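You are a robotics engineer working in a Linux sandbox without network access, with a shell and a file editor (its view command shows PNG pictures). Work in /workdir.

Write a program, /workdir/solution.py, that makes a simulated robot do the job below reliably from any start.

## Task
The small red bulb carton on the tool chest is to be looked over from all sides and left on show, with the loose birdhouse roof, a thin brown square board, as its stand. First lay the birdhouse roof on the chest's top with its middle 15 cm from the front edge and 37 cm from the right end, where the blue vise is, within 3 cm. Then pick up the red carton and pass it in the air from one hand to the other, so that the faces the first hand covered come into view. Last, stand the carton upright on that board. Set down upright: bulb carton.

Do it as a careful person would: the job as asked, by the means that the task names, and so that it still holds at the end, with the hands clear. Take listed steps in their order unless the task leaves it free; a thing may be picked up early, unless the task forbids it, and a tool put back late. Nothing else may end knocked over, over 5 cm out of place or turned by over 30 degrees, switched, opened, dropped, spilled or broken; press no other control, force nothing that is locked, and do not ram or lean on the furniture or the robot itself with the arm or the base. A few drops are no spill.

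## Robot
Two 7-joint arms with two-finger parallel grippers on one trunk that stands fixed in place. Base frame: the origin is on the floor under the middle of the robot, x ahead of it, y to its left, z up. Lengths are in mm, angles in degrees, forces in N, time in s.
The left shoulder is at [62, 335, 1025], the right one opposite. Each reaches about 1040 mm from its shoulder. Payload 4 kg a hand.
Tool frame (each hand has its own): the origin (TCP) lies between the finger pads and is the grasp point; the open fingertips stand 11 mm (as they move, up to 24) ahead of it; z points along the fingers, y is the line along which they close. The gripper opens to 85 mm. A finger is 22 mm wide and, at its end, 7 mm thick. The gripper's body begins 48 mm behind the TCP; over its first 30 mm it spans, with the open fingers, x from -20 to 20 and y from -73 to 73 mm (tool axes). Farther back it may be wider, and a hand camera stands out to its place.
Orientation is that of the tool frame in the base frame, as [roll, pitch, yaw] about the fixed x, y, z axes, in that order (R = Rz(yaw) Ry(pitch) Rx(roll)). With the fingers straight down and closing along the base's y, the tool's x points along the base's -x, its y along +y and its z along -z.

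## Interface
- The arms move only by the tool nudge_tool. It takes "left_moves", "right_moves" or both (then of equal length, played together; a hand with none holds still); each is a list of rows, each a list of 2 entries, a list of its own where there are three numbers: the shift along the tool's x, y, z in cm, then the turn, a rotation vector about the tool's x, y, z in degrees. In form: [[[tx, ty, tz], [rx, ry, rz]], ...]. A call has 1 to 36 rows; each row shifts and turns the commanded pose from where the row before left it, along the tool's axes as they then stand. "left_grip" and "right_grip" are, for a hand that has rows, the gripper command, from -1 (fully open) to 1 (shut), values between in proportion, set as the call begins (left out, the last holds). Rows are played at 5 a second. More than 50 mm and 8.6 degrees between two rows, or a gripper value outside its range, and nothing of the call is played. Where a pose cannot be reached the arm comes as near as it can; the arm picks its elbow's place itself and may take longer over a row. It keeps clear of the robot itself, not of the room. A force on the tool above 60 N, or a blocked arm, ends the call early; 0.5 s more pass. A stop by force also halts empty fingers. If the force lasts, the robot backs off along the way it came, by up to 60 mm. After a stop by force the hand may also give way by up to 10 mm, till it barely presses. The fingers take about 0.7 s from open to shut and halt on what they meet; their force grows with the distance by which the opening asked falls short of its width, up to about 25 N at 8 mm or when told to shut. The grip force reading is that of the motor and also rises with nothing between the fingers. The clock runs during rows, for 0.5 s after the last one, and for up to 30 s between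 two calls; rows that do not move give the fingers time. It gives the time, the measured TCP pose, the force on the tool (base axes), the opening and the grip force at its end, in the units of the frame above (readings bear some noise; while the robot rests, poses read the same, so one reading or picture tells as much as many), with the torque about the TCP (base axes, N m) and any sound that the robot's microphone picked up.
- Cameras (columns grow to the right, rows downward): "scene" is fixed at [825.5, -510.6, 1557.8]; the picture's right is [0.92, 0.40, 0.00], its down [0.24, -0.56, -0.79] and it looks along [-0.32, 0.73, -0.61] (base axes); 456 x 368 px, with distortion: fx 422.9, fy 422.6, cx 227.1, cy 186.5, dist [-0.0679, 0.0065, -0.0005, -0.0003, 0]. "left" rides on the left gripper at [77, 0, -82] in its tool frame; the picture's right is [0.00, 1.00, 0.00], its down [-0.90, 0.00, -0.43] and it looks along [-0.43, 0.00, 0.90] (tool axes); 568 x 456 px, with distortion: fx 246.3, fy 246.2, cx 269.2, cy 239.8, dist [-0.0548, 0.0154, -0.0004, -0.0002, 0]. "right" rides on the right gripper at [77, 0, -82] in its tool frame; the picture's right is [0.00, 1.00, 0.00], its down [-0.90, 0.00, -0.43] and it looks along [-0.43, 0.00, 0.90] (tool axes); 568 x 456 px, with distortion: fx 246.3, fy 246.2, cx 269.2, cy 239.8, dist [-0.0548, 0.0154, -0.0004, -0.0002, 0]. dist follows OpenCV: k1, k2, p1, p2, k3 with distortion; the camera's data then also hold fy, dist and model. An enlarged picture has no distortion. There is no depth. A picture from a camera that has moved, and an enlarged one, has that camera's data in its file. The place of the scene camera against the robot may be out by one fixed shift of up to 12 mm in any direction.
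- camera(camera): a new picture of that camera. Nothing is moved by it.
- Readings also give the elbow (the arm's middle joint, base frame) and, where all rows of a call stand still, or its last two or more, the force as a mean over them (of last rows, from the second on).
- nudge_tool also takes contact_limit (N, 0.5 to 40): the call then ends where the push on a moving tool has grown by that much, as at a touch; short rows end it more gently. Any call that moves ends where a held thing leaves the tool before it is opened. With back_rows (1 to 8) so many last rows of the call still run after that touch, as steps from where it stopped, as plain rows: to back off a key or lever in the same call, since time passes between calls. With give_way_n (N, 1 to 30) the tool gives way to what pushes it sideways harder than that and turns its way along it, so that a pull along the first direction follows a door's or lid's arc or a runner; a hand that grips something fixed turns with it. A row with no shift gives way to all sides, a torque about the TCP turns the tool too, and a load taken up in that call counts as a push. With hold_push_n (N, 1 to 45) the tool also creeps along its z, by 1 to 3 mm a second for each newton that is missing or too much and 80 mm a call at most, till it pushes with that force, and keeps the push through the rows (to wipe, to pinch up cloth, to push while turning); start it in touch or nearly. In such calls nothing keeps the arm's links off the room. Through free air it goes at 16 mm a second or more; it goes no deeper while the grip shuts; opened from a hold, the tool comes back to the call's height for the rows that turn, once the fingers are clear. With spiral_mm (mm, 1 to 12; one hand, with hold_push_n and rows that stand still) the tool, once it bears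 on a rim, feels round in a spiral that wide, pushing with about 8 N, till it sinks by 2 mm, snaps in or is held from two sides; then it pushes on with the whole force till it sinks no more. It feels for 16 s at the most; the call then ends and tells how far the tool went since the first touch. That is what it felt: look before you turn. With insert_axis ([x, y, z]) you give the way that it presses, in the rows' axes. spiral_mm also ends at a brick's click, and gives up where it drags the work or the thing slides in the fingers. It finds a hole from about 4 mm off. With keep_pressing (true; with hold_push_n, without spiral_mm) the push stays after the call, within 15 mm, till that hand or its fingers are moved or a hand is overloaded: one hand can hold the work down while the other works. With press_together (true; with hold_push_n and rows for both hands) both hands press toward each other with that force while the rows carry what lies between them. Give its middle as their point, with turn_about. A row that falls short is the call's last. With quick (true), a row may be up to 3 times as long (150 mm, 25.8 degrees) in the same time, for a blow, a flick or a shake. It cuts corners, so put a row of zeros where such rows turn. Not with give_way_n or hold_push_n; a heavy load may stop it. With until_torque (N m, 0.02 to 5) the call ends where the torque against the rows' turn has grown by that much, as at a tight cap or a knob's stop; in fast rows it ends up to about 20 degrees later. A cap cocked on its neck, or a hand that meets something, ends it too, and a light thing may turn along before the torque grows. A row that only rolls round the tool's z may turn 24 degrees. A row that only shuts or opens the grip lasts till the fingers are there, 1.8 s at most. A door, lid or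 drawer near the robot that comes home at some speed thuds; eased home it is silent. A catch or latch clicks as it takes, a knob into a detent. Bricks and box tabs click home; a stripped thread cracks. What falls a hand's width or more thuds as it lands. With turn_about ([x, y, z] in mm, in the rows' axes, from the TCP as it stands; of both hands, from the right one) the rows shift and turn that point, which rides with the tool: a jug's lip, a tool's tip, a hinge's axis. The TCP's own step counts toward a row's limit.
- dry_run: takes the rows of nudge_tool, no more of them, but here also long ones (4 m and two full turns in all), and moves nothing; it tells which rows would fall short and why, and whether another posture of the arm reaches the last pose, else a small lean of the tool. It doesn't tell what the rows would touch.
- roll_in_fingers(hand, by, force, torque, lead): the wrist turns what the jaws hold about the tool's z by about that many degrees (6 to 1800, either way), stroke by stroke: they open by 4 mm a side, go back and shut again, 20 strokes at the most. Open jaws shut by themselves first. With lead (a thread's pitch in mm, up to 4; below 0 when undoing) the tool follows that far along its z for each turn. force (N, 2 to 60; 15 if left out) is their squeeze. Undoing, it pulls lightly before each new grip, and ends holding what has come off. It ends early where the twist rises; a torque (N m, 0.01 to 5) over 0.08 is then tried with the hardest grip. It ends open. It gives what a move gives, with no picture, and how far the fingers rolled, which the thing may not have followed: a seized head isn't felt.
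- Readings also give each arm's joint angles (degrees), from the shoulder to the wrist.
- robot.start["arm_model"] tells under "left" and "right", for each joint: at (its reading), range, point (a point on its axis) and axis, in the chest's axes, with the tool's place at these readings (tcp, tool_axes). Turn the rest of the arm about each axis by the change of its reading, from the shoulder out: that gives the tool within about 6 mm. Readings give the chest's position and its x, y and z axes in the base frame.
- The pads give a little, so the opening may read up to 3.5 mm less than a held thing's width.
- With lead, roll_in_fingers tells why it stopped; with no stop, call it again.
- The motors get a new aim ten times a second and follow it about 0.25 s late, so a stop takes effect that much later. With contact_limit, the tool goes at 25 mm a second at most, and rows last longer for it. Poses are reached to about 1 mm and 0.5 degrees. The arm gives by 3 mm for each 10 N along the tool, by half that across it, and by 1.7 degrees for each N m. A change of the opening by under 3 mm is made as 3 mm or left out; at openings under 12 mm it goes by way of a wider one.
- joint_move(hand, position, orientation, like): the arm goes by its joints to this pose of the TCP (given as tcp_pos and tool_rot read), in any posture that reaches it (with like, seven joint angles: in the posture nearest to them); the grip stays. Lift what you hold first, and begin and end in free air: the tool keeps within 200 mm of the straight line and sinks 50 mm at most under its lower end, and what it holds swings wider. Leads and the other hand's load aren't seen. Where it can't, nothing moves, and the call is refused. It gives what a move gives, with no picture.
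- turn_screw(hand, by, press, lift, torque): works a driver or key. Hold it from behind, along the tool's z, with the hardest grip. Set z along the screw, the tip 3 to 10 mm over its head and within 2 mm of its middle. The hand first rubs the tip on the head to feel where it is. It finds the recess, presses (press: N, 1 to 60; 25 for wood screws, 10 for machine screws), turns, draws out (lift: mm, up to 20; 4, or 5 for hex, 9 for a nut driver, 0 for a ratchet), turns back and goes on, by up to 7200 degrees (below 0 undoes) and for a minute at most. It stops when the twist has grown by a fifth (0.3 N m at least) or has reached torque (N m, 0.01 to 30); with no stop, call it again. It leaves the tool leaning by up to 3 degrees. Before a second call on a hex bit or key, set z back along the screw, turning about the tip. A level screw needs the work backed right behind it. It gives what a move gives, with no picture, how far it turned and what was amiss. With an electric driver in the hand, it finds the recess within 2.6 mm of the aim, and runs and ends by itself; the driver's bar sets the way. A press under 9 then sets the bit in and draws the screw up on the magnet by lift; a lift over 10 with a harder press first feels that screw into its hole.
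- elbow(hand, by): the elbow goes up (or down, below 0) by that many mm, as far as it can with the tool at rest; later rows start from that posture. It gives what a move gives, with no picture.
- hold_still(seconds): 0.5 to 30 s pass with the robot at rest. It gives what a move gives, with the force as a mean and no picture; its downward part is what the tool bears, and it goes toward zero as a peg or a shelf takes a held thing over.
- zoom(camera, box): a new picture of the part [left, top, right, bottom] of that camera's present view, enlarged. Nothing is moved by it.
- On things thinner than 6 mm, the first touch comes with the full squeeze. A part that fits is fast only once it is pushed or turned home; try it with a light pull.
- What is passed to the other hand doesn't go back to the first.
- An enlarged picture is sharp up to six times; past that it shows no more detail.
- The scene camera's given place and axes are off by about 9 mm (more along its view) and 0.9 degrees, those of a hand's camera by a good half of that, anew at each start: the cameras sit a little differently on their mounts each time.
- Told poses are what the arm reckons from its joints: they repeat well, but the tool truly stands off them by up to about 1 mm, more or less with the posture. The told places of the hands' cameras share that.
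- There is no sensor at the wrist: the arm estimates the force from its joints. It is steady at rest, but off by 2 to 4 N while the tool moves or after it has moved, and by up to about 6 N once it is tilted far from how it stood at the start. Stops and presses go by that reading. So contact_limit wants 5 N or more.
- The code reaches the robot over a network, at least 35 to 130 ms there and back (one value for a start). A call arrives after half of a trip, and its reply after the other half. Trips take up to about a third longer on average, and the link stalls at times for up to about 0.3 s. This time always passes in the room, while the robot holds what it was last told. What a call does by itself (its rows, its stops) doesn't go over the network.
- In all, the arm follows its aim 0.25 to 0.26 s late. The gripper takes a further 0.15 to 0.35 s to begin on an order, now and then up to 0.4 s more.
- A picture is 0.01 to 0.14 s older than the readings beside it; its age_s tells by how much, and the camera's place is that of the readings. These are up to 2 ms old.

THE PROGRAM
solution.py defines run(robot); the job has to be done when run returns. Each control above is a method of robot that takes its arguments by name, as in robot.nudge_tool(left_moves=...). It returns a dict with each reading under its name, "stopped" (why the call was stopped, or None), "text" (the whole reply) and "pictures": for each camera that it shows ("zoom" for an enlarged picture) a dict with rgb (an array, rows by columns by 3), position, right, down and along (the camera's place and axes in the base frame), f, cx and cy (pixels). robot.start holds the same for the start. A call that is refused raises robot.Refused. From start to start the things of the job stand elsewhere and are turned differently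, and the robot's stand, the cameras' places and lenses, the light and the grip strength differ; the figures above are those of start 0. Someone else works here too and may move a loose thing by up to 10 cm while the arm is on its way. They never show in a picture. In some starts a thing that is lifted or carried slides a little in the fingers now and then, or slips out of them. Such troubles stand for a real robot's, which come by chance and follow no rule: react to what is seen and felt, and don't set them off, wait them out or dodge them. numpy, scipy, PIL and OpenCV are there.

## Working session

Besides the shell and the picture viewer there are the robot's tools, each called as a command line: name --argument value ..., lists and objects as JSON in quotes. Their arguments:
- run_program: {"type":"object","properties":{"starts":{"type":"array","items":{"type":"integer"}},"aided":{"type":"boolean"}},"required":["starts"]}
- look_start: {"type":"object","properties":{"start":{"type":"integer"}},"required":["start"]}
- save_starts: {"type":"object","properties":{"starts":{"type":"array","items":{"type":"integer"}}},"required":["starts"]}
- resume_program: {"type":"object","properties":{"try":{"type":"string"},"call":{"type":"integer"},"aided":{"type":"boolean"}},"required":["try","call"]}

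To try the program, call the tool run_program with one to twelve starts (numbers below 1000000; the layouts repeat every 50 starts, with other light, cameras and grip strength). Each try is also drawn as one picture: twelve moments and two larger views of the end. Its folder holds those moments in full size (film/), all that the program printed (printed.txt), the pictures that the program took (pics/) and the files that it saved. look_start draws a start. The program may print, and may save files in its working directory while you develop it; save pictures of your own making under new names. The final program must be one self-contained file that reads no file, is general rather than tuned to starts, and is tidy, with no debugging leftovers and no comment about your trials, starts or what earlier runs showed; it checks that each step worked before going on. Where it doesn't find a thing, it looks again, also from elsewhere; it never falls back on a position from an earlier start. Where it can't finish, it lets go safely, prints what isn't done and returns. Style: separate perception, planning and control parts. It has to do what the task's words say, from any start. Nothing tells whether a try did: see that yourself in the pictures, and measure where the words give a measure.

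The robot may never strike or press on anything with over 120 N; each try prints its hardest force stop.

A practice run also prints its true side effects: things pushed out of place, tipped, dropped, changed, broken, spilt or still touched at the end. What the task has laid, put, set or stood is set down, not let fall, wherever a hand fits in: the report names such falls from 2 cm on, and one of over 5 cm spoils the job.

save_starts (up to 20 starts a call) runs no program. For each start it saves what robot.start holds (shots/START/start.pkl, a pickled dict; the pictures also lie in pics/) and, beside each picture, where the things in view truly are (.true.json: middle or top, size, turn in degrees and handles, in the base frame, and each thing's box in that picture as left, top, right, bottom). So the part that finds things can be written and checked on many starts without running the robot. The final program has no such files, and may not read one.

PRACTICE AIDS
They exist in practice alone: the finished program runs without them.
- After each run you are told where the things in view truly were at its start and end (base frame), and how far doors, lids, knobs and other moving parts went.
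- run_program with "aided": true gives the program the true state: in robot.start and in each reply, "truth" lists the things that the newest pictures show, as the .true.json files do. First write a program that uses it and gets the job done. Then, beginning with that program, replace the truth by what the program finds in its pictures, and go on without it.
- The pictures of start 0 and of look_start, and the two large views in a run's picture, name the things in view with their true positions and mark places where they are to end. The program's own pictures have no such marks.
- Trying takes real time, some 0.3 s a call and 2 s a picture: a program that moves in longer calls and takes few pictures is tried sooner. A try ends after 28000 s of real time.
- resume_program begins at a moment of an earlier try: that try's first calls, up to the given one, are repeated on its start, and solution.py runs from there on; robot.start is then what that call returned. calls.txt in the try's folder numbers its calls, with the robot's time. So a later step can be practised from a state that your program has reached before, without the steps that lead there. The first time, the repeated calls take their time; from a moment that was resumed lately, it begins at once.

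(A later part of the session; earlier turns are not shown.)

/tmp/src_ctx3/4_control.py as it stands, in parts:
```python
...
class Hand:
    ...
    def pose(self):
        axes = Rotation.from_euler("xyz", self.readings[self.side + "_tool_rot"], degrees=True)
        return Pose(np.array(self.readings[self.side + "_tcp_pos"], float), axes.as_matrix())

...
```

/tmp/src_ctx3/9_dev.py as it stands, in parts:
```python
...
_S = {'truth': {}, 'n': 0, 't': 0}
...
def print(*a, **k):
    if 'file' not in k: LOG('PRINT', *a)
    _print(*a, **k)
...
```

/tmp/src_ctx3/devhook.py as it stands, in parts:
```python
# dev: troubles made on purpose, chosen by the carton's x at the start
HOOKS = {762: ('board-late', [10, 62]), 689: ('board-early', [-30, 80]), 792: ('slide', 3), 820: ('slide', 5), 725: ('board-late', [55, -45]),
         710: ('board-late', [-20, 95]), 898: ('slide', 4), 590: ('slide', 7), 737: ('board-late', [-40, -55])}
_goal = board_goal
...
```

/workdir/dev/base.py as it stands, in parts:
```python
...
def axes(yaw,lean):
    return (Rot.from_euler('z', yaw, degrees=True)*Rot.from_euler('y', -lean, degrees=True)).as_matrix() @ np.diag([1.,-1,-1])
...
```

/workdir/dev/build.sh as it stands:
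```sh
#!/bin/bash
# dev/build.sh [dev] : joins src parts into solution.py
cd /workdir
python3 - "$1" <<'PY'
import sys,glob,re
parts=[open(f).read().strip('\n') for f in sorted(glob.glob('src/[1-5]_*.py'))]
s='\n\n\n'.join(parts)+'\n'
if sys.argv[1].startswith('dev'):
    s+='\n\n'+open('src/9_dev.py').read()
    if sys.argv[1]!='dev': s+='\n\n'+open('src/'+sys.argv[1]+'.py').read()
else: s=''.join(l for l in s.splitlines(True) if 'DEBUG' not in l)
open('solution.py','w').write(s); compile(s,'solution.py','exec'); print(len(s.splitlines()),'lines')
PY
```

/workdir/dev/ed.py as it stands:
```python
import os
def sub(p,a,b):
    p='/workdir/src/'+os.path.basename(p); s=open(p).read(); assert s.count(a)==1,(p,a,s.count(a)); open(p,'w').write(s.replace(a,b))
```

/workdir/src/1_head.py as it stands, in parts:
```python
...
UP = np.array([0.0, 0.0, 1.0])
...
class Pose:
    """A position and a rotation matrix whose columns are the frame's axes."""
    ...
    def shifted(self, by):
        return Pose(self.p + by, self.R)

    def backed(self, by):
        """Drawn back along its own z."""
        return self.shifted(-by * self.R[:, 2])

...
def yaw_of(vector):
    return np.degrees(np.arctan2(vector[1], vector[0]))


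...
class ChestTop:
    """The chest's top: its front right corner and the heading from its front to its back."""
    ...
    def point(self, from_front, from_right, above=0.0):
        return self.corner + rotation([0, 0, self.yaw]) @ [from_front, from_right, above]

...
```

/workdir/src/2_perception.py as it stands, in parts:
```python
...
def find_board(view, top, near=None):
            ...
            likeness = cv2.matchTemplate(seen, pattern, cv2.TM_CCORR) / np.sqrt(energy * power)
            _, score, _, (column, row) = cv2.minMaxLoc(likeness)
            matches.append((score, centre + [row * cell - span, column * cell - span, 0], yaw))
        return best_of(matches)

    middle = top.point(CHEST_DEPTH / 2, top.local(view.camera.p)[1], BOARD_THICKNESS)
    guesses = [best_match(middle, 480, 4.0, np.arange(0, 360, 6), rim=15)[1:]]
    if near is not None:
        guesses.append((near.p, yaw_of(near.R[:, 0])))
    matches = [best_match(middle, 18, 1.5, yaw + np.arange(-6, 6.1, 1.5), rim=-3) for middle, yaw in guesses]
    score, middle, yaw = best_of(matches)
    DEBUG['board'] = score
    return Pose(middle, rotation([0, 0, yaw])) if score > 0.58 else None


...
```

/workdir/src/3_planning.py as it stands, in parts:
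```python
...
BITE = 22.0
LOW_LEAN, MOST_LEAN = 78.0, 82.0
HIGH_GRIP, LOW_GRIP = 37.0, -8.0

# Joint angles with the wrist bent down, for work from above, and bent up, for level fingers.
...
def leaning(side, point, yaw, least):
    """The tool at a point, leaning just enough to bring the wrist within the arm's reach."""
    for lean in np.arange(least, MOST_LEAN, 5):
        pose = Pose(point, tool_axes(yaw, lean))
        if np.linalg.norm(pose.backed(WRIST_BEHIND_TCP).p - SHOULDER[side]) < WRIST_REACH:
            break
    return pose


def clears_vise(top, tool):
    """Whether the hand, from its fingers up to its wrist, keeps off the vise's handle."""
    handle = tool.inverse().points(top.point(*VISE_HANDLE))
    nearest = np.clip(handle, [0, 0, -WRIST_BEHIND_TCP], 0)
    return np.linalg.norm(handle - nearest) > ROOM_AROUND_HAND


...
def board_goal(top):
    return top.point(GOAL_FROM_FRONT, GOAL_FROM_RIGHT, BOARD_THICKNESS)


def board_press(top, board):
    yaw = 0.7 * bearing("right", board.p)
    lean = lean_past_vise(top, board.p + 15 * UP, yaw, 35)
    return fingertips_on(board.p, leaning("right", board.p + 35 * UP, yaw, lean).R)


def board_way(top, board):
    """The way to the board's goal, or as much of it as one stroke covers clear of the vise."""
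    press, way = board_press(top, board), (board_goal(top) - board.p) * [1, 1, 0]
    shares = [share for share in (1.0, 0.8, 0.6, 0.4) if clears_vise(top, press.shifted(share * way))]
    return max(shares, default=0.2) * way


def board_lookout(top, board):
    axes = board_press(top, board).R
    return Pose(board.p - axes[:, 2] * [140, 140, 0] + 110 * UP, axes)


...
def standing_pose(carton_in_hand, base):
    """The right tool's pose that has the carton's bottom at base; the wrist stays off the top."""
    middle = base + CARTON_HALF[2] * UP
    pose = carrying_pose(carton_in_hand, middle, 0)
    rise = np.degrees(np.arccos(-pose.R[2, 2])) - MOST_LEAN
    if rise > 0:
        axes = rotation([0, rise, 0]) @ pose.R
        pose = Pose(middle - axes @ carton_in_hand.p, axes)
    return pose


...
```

```bash
cd /workdir; for s in 0 1 3 13 14 15 16 18 27 9 12; do f=$(ls -d runs/0{14,15,16,17,18,19,20}_start$s 2>/dev/null | tail -1); echo $s $(grep -m2 TRUTH $f/log.txt | cut -c15-) $(grep -m1 'find_top ' $f/log.txt | cut -c15-60); done; python3 - <<'E'
DEBUG={}
for f in ('1_head','2_perception','3_planning'): exec(open(f'/workdir/src/{f}.py').read())
for corner in ([620,-420,930],[520,-520,930],[570,-470,930]):
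    top=ChestTop(np.array(corner,float),0.)
    for loc in ((60,290),(70,330),(110,325),(150,380),(150,280),(240,650),(320,700),(330,420),(300,300),(70,700)):
        b=Pose(top.point(*loc,11),np.eye(3)); out=[]
        for i in range(4):
            if np.linalg.norm(b.p-board_goal(top))<6: break
            p=board_press(top,b); w=board_way(top,b); l=board_lookout(top,b)
            out.append(f"lean {np.degrees(np.arccos(-p.R[2,2])):.0f} way {np.linalg.norm(w):.0f} {clears_vise(top,p)} {clears_vise(top,l)}")
            b=b.shifted(w)
        print(corner[:2],loc,out)
E
```

```text
0 TRUTH birdhouse roof [801.0, 75.0, 935.0] -57.0 0 TRUTH bulb box [710.0, 532.0, 985.0] 3.0 0 > find_top [ 575.5 -419.4 934. ] yaw 0.34 go
1 TRUTH birdhouse roof [814.0, 28.0, 935.0] 42.0 0 TRUTH bulb box [822.0, 289.0, 985.0] 12.0 0 > find_top [ 620.1 -465.3 931.1] yaw 0.22 go
3 TRUTH birdhouse roof [784.0, -36.0, 935.0] -75.0 0 TRUTH bulb box [898.0, 542.0, 985.0] 52.0 0 > find_top [ 577.2 -519.6 936.3] yaw 0.70 go
13 TRUTH birdhouse roof [651.0, -63.0, 935.0] -61.0 0 TRUTH bulb box [762.0, 395.0, 985.0] 172.0 0 > find_top [ 574.8 -468.1 936.6] yaw 0.10 go
14 TRUTH birdhouse roof [717.0, 70.0, 935.0] -104.0 0 TRUTH bulb box [689.0, 408.0, 985.0] -135.0 0 > find_top [ 575.9 -422.1 933.5] yaw 0.45 go
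15 TRUTH birdhouse roof [741.0, 179.0, 935.0] 21.0 0 TRUTH bulb box [792.0, 470.0, 985.0] 166.0 0 > find_top [ 527.3 -467.1 937.1] yaw 0.37 go
16 TRUTH birdhouse roof [640.0, 28.0, 935.0] -165.0 0 TRUTH bulb box [820.0, 274.0, 985.0] -66.0 0 > find_top [ 523.7 -470.4 930.5] yaw 0.20 go
18 TRUTH birdhouse roof [794.0, -84.0, 935.0] 154.0 0 TRUTH bulb box [725.0, 200.0, 985.0] -146.0 0 > find_top [ 574.8 -521.2 934.7] yaw 0.30 go
27 TRUTH birdhouse roof [786.0, -53.0, 935.0] -15.0 0 TRUTH bulb box [621.0, 225.0, 985.0] 84.0 0 > find_top [ 574.3 -468.9 932.5] yaw 0.30 go
9 TRUTH birdhouse roof [775.0, 136.0, 935.0] 78.0 0 TRUTH bulb box [734.0, 494.0, 985.0] 163.0 0 > find_top [ 571.4 -421.7 931.8] yaw 0.56 go
12 TRUTH birdhouse roof [806.0, -108.0, 935.0] -41.0 0 TRUTH bulb box [734.0, 397.0, 985.0] 132.0 0 > find_top [ 573.4 -470.5 936.6] yaw -0.09 g
[620, -420] (60, 290) ['lean 10 way 127 True False']
[620, -420] (70, 330) ['lean 15 way 94 True False']
[620, -420] (110, 325) ['lean 30 way 68 True False']
[620, -420] (150, 380) []
[620, -420] (150, 280) ['lean 35 way 100 True True']
[620, -420] (240, 650) ['lean 70 way 171 True True', 'lean 35 way 114 True True']
[620, -420] (320, 700) ['lean 80 way 217 True True', 'lean 45 way 145 True True']
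[620, -420] (330, 420) ['lean 60 way 74 True True', 'lean 40 way 111 True True']
[620, -420] (300, 300) ['lean 45 way 170 True True']
[620, -420] (70, 700) ['lean 45 way 264 True True', 'lean 35 way 66 True True']
[520, -520] (60, 290) ['lean 10 way 127 True False']
[520, -520] (70, 330) ['lean 15 way 94 True False']
[520, -520] (110, 325) ['lean 30 way 68 True False']
[520, -520] (150, 380) []
[520, -520] (150, 280) ['lean 35 way 100 True True']
[520, -520] (240, 650) ['lean 35 way 285 True True']
[520, -520] (320, 700) ['lean 55 way 290 True True', 'lean 35 way 72 True True']
[520, -520] (330, 420) ['lean 35 way 184 True True']
[520, -520] (300, 300) ['lean 35 way 170 True True']
[520, -520] (70, 700) ['lean 35 way 330 True True']
[570, -470] (60, 290) ['lean 10 way 127 True False']
[570, -470] (70, 330) ['lean 15 way 94 True False']
[570, -470] (110, 325) ['lean 30 way 68 True False']
[570, -470] (150, 380) []
[570, -470] (150, 280) ['lean 35 way 100 True True']
[570, -470] (240, 650) ['lean 50 way 228 True True', 'lean 35 way 57 True True']
[570, -470] (320, 700) ['lean 80 way 290 True True', 'lean 35 way 72 True True']
[570, -470] (330, 420) ['lean 45 way 184 True True']
[570, -470] (300, 300) ['lean 35 way 170 True True']
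[570, -470] (70, 700) ['lean 35 way 330 True True']
```

```bash
cd /workdir; python3 - <<'E'
import sys; sys.path.insert(0,'dev')
from ed import sub
L='3_planning.py'
sub(L,'''    axes = board_press(top, board).R
    return Pose(board.p - axes[:, 2] * [140, 140, 0] + 110 * UP, axes)
''','''    pose = board_press(top, board).backed(130)
    return pose.shifted(max(board.p[2] + 110 - pose.p[2], 0) * UP)
''')
sub(L,'''    """The tool at a point, leaning just enough to bring the wrist within the arm's reach."""
    for lean in np.arange(least, MOST_LEAN, 5):
''','''    """The tool at a point, leaning just enough to bring the wrist within the arm's reach."""
    for lean in range(least, MOST_LEAN_AT_TOP + 1, 5):
''')
sub(L,'''LOW_LEAN, MOST_LEAN = 78.0, 82.0
HIGH_GRIP, LOW_GRIP = 37.0, -8.0
''','''
# Where the two hands hold the carton, above its middle, and how the lower one leans.
HIGH_GRIP, LOW_GRIP, LOW_LEAN = 37.0, -8.0, 78.0

# Leans beyond which the hand's body meets the top: holding the carton, and with the fingertips down.
MOST_LEAN_AT_CARTON, MOST_LEAN_AT_TOP = 82, 65
''')
sub(L,"pose.R[2, 2])) - MOST_LEAN\n","pose.R[2, 2])) - MOST_LEAN_AT_CARTON\n")
s=open('src/devhook.py').read()
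s=s.replace("710: ('board-late', [-20, 95])","710: ('board-early', [125, 190])").replace("762: ('board-late', [10, 62])","762: ('board-early', [-75, -60])")
open('src/devhook.py','w').write(s)
E
grep -n "MOST_LEAN" src/*.py | cut -c1-120; dev/build.sh devhook
```

```text
src/3_planning.py:13:MOST_LEAN_AT_CARTON, MOST_LEAN_AT_TOP = 82, 65
src/3_planning.py:37:    for lean in range(least, MOST_LEAN_AT_TOP + 1, 5):
src/3_planning.py:190:    rise = np.degrees(np.arccos(-pose.R[2, 2])) - MOST_LEAN_AT_CARTON
1446 lines
```

run_program --starts '[18,13,0]' --aided true

```text
start 18: the program ran to its end; ended at 108 s after 69 calls; force stops 0; side effects: none; picture: runs/022_start18/film.png
truly, at the start (base frame, mm): birdhouse roof middle [794.0, -84.0, 935.0], turned 154.0 degrees; tool chest top top [805.0, 480.0, 930.0], turned -90.0 degrees; bulb box middle [725.0, 200.0, 985.0], turned -146.0 degrees; bench vise screw middle [540.0, -355.0, 1003.0], turned to 3780.0 degrees (shut 0.0, open 7200.0); bench vise jaw middle [647.0, -380.0, 1009.0], slid to 42.0 (shut 0.0, open 80.0)
truly, at the end (base frame, mm): birdhouse roof middle [779.0, -186.0, 935.0], turned 154.0 degrees; tool chest top top [805.0, 480.0, 930.0], turned -90.0 degrees; bulb box middle [725.0, 200.0, 985.0], turned -146.0 degrees; bench vise jaw middle [647.0, -380.0, 1009.0], slid to 42.0 (shut 0.0, open 80.0); bench vise screw middle [540.0, -355.0, 1003.0], turned to 3780.0 degrees (shut 0.0, open 7200.0); marker middle [932.0, -182.0, 1000.0], turned -12.0 degrees; pencil middle [932.0, -158.0, 1000.0], turned -44.0 degrees; marker middle [956.0, -182.0, 1000.0], turned -28.0 degrees; marker middle [956.0, -158.0, 1000.0], turned -24.0 degrees; pen cup middle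 [944.0, -170.0, 980.0], turned 0.0 degrees; yard tool battery middle [938.0, -395.0, 1074.0], turned 0.0 degrees; big battery charger middle [938.0, -395.0, 975.0], turned 0.0 degrees
truly, parts that move: bench vise screw turns from 0 (shut) to 7200 (open) degrees: 3780 at the start, 3780 to 3780 on the way, 3780 at the end; bench vise jaw slides from 0 (shut) to 80 (open) mm: 42 at the start, 42 to 42 on the way, 42 at the end; tool chest key turns from 0 (shut) to 90 (open) degrees: -0 at the start, -0 to -0 on the way, -0 at the end; top wide chest drawer slides from 0 (shut) to 340 (open) mm: 0 at the start, 0 to 0 on the way, 0 at the end
Stopped: the birdhouse roof does not stay in its place. Not done: laying the birdhouse roof in its place; passing the carton from hand to hand; standing the carton on the birdhouse roof.

start 13: the program ran to its end; ended at 99 s after 79 calls; force stops 0; side effects: none; picture: runs/022_start13/film.png
truly, at the start (base frame, mm): birdhouse roof middle [651.0, -63.0, 935.0], turned -61.0 degrees; tool chest top top [805.0, 530.0, 930.0], turned -90.0 degrees; bulb box middle [762.0, 395.0, 985.0], turned 172.0 degrees; bench vise screw middle [540.0, -305.0, 1003.0], turned to 3780.0 degrees (shut 0.0, open 7200.0); bench vise jaw middle [647.0, -330.0, 1009.0], slid to 42.0 (shut 0.0, open 80.0)
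truly, at the end (base frame, mm): birdhouse roof middle [650.0, -131.0, 935.0], turned -61.0 degrees; tool chest top top [805.0, 530.0, 930.0], turned -90.0 degrees; bulb box middle [762.0, 395.0, 985.0], turned 172.0 degrees; bench vise screw middle [540.0, -305.0, 1003.0], turned to 3780.0 degrees (shut 0.0, open 7200.0); bench vise jaw middle [647.0, -330.0, 1009.0], slid to 42.0 (shut 0.0, open 80.0); pencil middle [973.0, -194.0, 1000.0], turned -34.0 degrees; marker middle [973.0, -218.0, 1000.0], turned -36.0 degrees; pen cup middle [985.0, -206.0, 980.0], turned 0.0 degrees; big battery charger middle [938.0, -345.0, 975.0], turned 0.0 degrees
truly, parts that move: bench vise screw turns from 0 (shut) to 7200 (open) degrees: 3780 at the start, 3780 to 3780 on the way, 3780 at the end; bench vise jaw slides from 0 (shut) to 80 (open) mm: 42 at the start, 42 to 42 on the way, 42 at the end; tool chest key turns from 0 (shut) to 90 (open) degrees: -0 at the start, -0 to -0 on the way, -0 at the end; top wide chest drawer slides from 0 (shut) to 340 (open) mm: 0 at the start, 0 to 0 on the way, 0 at the end
Stopped: the birdhouse roof does not stay in its place. Not done: laying the birdhouse roof in its place; passing the carton from hand to hand; standing the carton on the birdhouse roof.

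start 0: the program ran to its end; ended at 116 s after 80 calls; force stops 0; side effects: none; picture: runs/022_start0/film.png
truly, at the start (base frame, mm): birdhouse roof middle [801.0, 75.0, 935.0], turned -57.0 degrees; tool chest top top [805.0, 580.0, 930.0], turned -90.0 degrees; bulb box middle [710.0, 532.0, 985.0], turned 3.0 degrees; bench vise screw middle [540.0, -255.0, 1003.0], turned to 3780.0 degrees (shut 0.0, open 7200.0); bench vise jaw middle [647.0, -280.0, 1009.0], slid to 42.0 (shut 0.0, open 80.0)
truly, at the end (base frame, mm): birdhouse roof middle [848.0, 152.0, 935.0], turned -55.0 degrees; tool chest top top [805.0, 580.0, 930.0], turned -90.0 degrees; bulb box middle [710.0, 532.0, 985.0], turned 3.0 degrees; bench vise screw middle [540.0, -255.0, 1003.0], turned to 3780.0 degrees (shut 0.0, open 7200.0); bench vise jaw middle [647.0, -280.0, 1009.0], slid to 42.0 (shut 0.0, open 80.0); pencil middle [973.0, -102.0, 1000.0], turned -27.0 degrees; marker middle [973.0, -126.0, 1000.0], turned -21.0 degrees; marker middle [997.0, -102.0, 1000.0], turned -61.0 degrees; pen cup middle [985.0, -114.0, 980.0], turned 0.0 degrees; marker middle [997.0, -126.0, 1000.0], turned -41.0 degrees
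truly, parts that move: bench vise screw turns from 0 (shut) to 7200 (open) degrees: 3780 at the start, 3780 to 3780 on the way, 3780 at the end; bench vise jaw slides from 0 (shut) to 80 (open) mm: 42 at the start, 42 to 42 on the way, 42 at the end; tool chest key turns from 0 (shut) to 90 (open) degrees: -0 at the start, -0 to -0 on the way, -0 at the end; top wide chest drawer slides from 0 (shut) to 340 (open) mm: 0 at the start, 0 to 0 on the way, 0 at the end; power station switch turns from 0 (shut) to 50 (open) degrees: 50 at the start, 50 to 50 on the way, 50 at the end
Stopped: the birdhouse roof does not stay in its place. Not done: laying the birdhouse roof in its place; passing the carton from hand to hand; standing the carton on the birdhouse roof.
```

```bash
cd /workdir; sed -n '/^\[ 1[89]/,/^\[ 45/p' runs/022_start13/log.txt | cut -c1-170 | head -40
```

```text
[ 18   31.6] nudge r 5  [ 582.3  -81.5 1069.2] yaw 18 lean 35 op 85.2 0.0 F [0.1 1.1 1.7] j [ 21  15 -10  95  16  36 -22]   
[ 20   32.7]   > find_board [651.4 -62.5 947.2] err [0.4 0.5 6.2] yaw -0.5 tilt 0.0/0 {'board': 0.88} 0.3s
[ 21   34.3] nudge r 3  [654.2 -62.  987.7] yaw 18 lean 35 op 85.2 0.0 F [-0.5  0.8  0. ] j [ 22  29  -7  90  20  28 -24]   
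[ 22   37.5] nudge r 14 {'contact_limit': 6.0} [653.3 -62.2 956.1] yaw 18 lean 35 op 85.2 0.1 F [-0.5  0.6  1.8] j [ 24  31  -5  93  21  23 -26] STOP stopped in row 13 (r
[ 23   38.5] nudge r 2 {'hold_push_n': 8.0} [654.8 -79.2 956.1] yaw 17 lean 35 op 85.2 0.8 F [1.4 1.8 4.2] j [ 21  30  -6  95  20  22 -24]   
[ 23   38.5]    TRUTH birdhouse roof [653.0, -79.0, 935.0] -61.0 0
[ 24   39.2] nudge r 1  [653.6 -79.5 991.9] yaw 17 lean 35 op 85.2 0.0 F [ 0.9  1.3 -0.5] j [ 19  28  -8  91  19  28 -22]   
[ 24   39.2]    TRUTH birdhouse roof [652.0, -79.0, 935.0] -61.0 0
[ 25   40.4] nudge r 3  [ 581.6  -99.4 1069.5] yaw 17 lean 35 op 85.2 0.0 F [1.  0.1 0.3] j [ 19  14 -10  97  15  35 -21]   
[ 27   41.4]   > find_board [652.5 -79.6 947.2] err [ 0.5 -0.6  6.2] yaw -0.5 tilt 0.0/0 {'board': 0.88} 0.3s
[ 28   42.6] nudge r 1  [ 583.3  -99.7 1069.3] yaw 16 lean 35 op 85.2 0.0 F [0.  0.5 0. ] j [ 19  15 -10  96  16  36 -21]   
[ 30   43.7]   > find_board [652.5 -79.6 947.2] err [ 0.5 -0.6  6.2] yaw -0.5 tilt 0.0/0 {'board': 0.89} 0.3s
[ 31   45.5] nudge r 3  [655.5 -78.8 987.1] yaw 16 lean 35 op 85.2 0.1 F [0.6 0.6 0.7] j [ 21  28  -7  92  19  27 -24]   
[ 32   48.8] nudge r 14 {'contact_limit': 6.0} [654.9 -78.7 956. ] yaw 16 lean 35 op 85.2 0.1 F [0.3 0.  2.1] j [ 22  30  -4  95  21  21 -26] STOP stopped in row 14 (righ
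[ 32   48.8]    TRUTH birdhouse roof [653.0, -79.0, 935.0] -61.0 0
[ 33   49.7] nudge r 2 {'hold_push_n': 8.0} [655.7 -91.6 956.1] yaw 16 lean 35 op 85.2 0.1 F [1.4 3.6 5.2] j [ 20  30  -5  96  20  21 -25]   
[ 33   49.7]    TRUTH birdhouse roof [653.0, -92.0, 935.0] -61.0 0
[ 34   50.5] nudge r 1  [654.5 -93.5 991.7] yaw 16 lean 35 op 85.2 0.2 F [ 0.4 -0.2 -0.2] j [ 18  27  -8  92  18  28 -22]   
[ 35   51.7] nudge r 3  [ 582.7 -112.2 1069.8] yaw 16 lean 35 op 85.2 0.2 F [-0.3  0.9  0.1] j [ 17  14 -10  97  15  35 -21]   
[ 37   52.7]   > find_board [653.3 -91.8 947.2] err [0.3 0.2 6.2] yaw -0.5 tilt 0.0/0 {'board': 0.88} 0.3s
[ 38   53.9] nudge r 1  [ 583.9 -111.8 1068.7] yaw 16 lean 35 op 85.2 0.1 F [-1.3  1.1  0.9] j [ 17  14 -10  97  15  36 -21]   
[ 40   55.0]   > find_board [653.3 -91.8 947.2] err [0.3 0.2 6.2] yaw -0.5 tilt 0.0/0 {'board': 0.88} 0.3s
[ 41   56.7] nudge r 3  [655.4 -90.3 987.4] yaw 16 lean 35 op 85.2 0.0 F [0.4 1.1 0.1] j [ 20  28  -7  92  19  26 -24]   
[ 42   60.1] nudge r 14 {'contact_limit': 6.0} [656.1 -90.3 956. ] yaw 16 lean 35 op 85.2 0.2 F [0.5 0.5 1.4] j [ 21  30  -5  95  20  22 -25] STOP stopped in row 14 (righ
[ 43   61.0] nudge r 2 {'hold_push_n': 8.0} [ 655.2 -100.9  956.1] yaw 16 lean 35 op 85.2 0.1 F [1.7 3.2 4.3] j [ 19  29  -5  97  20  20 -24]   
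[ 43   61.0]    TRUTH birdhouse roof [653.0, -101.0, 935.0] -62.0 0
[ 44   61.8] nudge r 1  [ 654.9 -102.8  991.6] yaw 16 lean 35 op 85.2 0.0 F [-0.3  1.   0. ] j [ 17  27  -8  93  18  27 -22]   
[ 44   61.8]    TRUTH birdhouse roof [652.0, -102.0, 935.0] -61.0 0
[ 45   63.3] nudge r 3  [ 593.5 -119.1 1075. ] yaw 15 lean 30 op 85.2 0.0 F [1.2 1.  0.6] j [ 15  17 -12  89  12  45 -17]   
```

```bash
cd /workdir; python3 - <<'E'
import sys; sys.path.insert(0,'dev')
from ed import sub
sub('2_perception.py','''        guesses.append((near.p, yaw_of(near.R[:, 0])))
''','''        guesses.append((np.r_[near.p[:2], middle[2]], yaw_of(near.R[:, 0])))
''')
s=open('src/devhook.py').read()
s+='''
_lpv = lean_past_vise
def lean_past_vise(top, point, yaw, lean):
    return _lpv(top, point, yaw, lean) if _S.get('done') else min(_lpv(top, point, yaw, lean), _lpv(top, board_goal(top) + 15 * UP, yaw, lean))
'''
open('src/devhook.py','w').write(s)
E
dev/build.sh devhook
```

```text
1450 lines
```

run_program --starts '[13]' --aided true

```text
start 13: the program ran to its end; ended at 190 s after 134 calls; force stops 0; side effects: none; picture: runs/023_start13/film.png
truly, at the start (base frame, mm): birdhouse roof middle [651.0, -63.0, 935.0], turned -61.0 degrees; tool chest top top [805.0, 530.0, 930.0], turned -90.0 degrees; bulb box middle [762.0, 395.0, 985.0], turned 172.0 degrees; bench vise screw middle [540.0, -305.0, 1003.0], turned to 3780.0 degrees (shut 0.0, open 7200.0); bench vise jaw middle [647.0, -330.0, 1009.0], slid to 42.0 (shut 0.0, open 80.0)
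truly, at the end (base frame, mm): birdhouse roof middle [722.0, -86.0, 935.0], turned -61.0 degrees; tool chest top top [805.0, 530.0, 930.0], turned -90.0 degrees; bulb box middle [721.0, -86.0, 996.0], turned 90.0 degrees; bench vise screw middle [540.0, -305.0, 1003.0], turned to 3780.0 degrees (shut 0.0, open 7200.0); bench vise jaw middle [647.0, -330.0, 1009.0], slid to 42.0 (shut 0.0, open 80.0); pencil middle [973.0, -194.0, 1000.0], turned -34.0 degrees; marker middle [973.0, -218.0, 1000.0], turned -36.0 degrees; marker middle [997.0, -194.0, 1000.0], turned -37.0 degrees; pen cup middle [985.0, -206.0, 980.0], turned 0.0 degrees; yard tool battery middle [938.0, -345.0, 1074.0], turned 0.0 degrees; marker middle [997.0, -218.0, 1000.0], turned -37.0 degrees; big battery charger middle [938.0, -345.0, 975.0], turned 0.0 degrees
truly, parts that move: bench vise screw turns from 0 (shut) to 7200 (open) degrees: 3780 at the start, 3780 to 3780 on the way, 3780 at the end; bench vise jaw slides from 0 (shut) to 80 (open) mm: 42 at the start, 42 to 42 on the way, 42 at the end; tool chest key turns from 0 (shut) to 90 (open) degrees: -0 at the start, -0 to -0 on the way, -0 at the end; top wide chest drawer slides from 0 (shut) to 340 (open) mm: 0 at the start, 0 to 0 on the way, 0 at the end; fourth wide chest drawer slides from 0 (shut) to 340 (open) mm: 0 at the start, 0 to 0 on the way, 0 at the end; third wide chest drawer slides from 0 (shut) to 340 (open) mm: 0 at the start, 0 to 0 on the way, 0 at the end; power station switch turns from 0 (shut) to 50 (open) degrees: 50 at the start, 50 to 50 on the way, 50 at the end
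Trying again: the birdhouse roof is no longer seen in its place.
Done: the carton stands on the birdhouse roof.
```

run_program --starts '[18,0]' --aided true

```text
start 18: the program ran to its end; ended at 296 s after 189 calls; force stops 0; side effects: none; picture: runs/024_start18/film.png
truly, at the start (base frame, mm): birdhouse roof middle [794.0, -84.0, 935.0], turned 154.0 degrees; tool chest top top [805.0, 480.0, 930.0], turned -90.0 degrees; bulb box middle [725.0, 200.0, 985.0], turned -146.0 degrees; bench vise screw middle [540.0, -355.0, 1003.0], turned to 3780.0 degrees (shut 0.0, open 7200.0); bench vise jaw middle [647.0, -380.0, 1009.0], slid to 42.0 (shut 0.0, open 80.0)
truly, at the end (base frame, mm): birdhouse roof middle [721.0, -140.0, 935.0], turned 153.0 degrees; tool chest top top [805.0, 480.0, 930.0], turned -90.0 degrees; bulb box middle [723.0, -140.0, 996.0], turned 180.0 degrees; bench vise jaw middle [647.0, -380.0, 1009.0], slid to 42.0 (shut 0.0, open 80.0); bench vise screw middle [540.0, -355.0, 1003.0], turned to 3780.0 degrees (shut 0.0, open 7200.0); marker middle [932.0, -182.0, 1000.0], turned -12.0 degrees; pencil middle [932.0, -158.0, 1000.0], turned -44.0 degrees; marker middle [956.0, -158.0, 1000.0], turned -24.0 degrees; marker middle [956.0, -182.0, 1000.0], turned -28.0 degrees; pen cup middle [944.0, -170.0, 980.0], turned 0.0 degrees; yard tool battery middle [938.0, -395.0, 1074.0], turned 0.0 degrees
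truly, parts that move: bench vise screw turns from 0 (shut) to 7200 (open) degrees: 3780 at the start, 3780 to 3780 on the way, 3780 at the end; bench vise jaw slides from 0 (shut) to 80 (open) mm: 42 at the start, 42 to 42 on the way, 42 at the end; tool chest key turns from 0 (shut) to 90 (open) degrees: -0 at the start, -0 to -0 on the way, -0 at the end; top wide chest drawer slides from 0 (shut) to 340 (open) mm: 0 at the start, 0 to 0 on the way, 0 at the end; power station switch turns from 0 (shut) to 50 (open) degrees: 50 at the start, 50 to 50 on the way, 50 at the end
Trying again: the birdhouse roof is no longer seen in its place.
Done: the carton stands on the birdhouse roof.

start 0: the program ran to its end; ended at 231 s after 159 calls; force stops 0; side effects: none; picture: runs/024_start0/film.png
truly, at the start (base frame, mm): birdhouse roof middle [801.0, 75.0, 935.0], turned -57.0 degrees; tool chest top top [805.0, 580.0, 930.0], turned -90.0 degrees; bulb box middle [710.0, 532.0, 985.0], turned 3.0 degrees; bench vise screw middle [540.0, -255.0, 1003.0], turned to 3780.0 degrees (shut 0.0, open 7200.0); bench vise jaw middle [647.0, -280.0, 1009.0], slid to 42.0 (shut 0.0, open 80.0)
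truly, at the end (base frame, mm): birdhouse roof middle [722.0, -37.0, 935.0], turned -56.0 degrees; tool chest top top [805.0, 580.0, 930.0], turned -90.0 degrees; bulb box middle [722.0, -37.0, 996.0], turned -90.0 degrees; bench vise screw middle [540.0, -255.0, 1003.0], turned to 3780.0 degrees (shut 0.0, open 7200.0); bench vise jaw middle [647.0, -280.0, 1009.0], slid to 42.0 (shut 0.0, open 80.0); pencil middle [973.0, -102.0, 1000.0], turned -27.0 degrees; marker middle [973.0, -126.0, 1000.0], turned -21.0 degrees; marker middle [997.0, -102.0, 1000.0], turned -61.0 degrees; pen cup middle [985.0, -114.0, 980.0], turned 0.0 degrees; marker middle [997.0, -126.0, 1000.0], turned -41.0 degrees; yard tool battery middle [938.0, -295.0, 1074.0], turned 0.0 degrees; big battery charger middle [938.0, -295.0, 975.0], turned 0.0 degrees
truly, parts that move: bench vise screw turns from 0 (shut) to 7200 (open) degrees: 3780 at the start, 3780 to 3780 on the way, 3780 at the end; bench vise jaw slides from 0 (shut) to 80 (open) mm: 42 at the start, 42 to 42 on the way, 42 at the end; tool chest key turns from 0 (shut) to 90 (open) degrees: -0 at the start, -0 to -0 on the way, -0 at the end; top wide chest drawer slides from 0 (shut) to 340 (open) mm: 0 at the start, 0 to 0 on the way, 0 at the end; power station switch turns from 0 (shut) to 50 (open) degrees: 50 at the start, 50 to 50 on the way, 50 at the end; fourth wide chest drawer slides from 0 (shut) to 340 (open) mm: 0 at the start, 0 to 0 on the way, 0 at the end; third wide chest drawer slides from 0 (shut) to 340 (open) mm: 0 at the start, 0 to 0 on the way, 0 at the end
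Trying again: the birdhouse roof is no longer seen in its place.
Done: the carton stands on the birdhouse roof.
```

```bash
cd /workdir; dev/build.sh dev
```

```text
1419 lines
```

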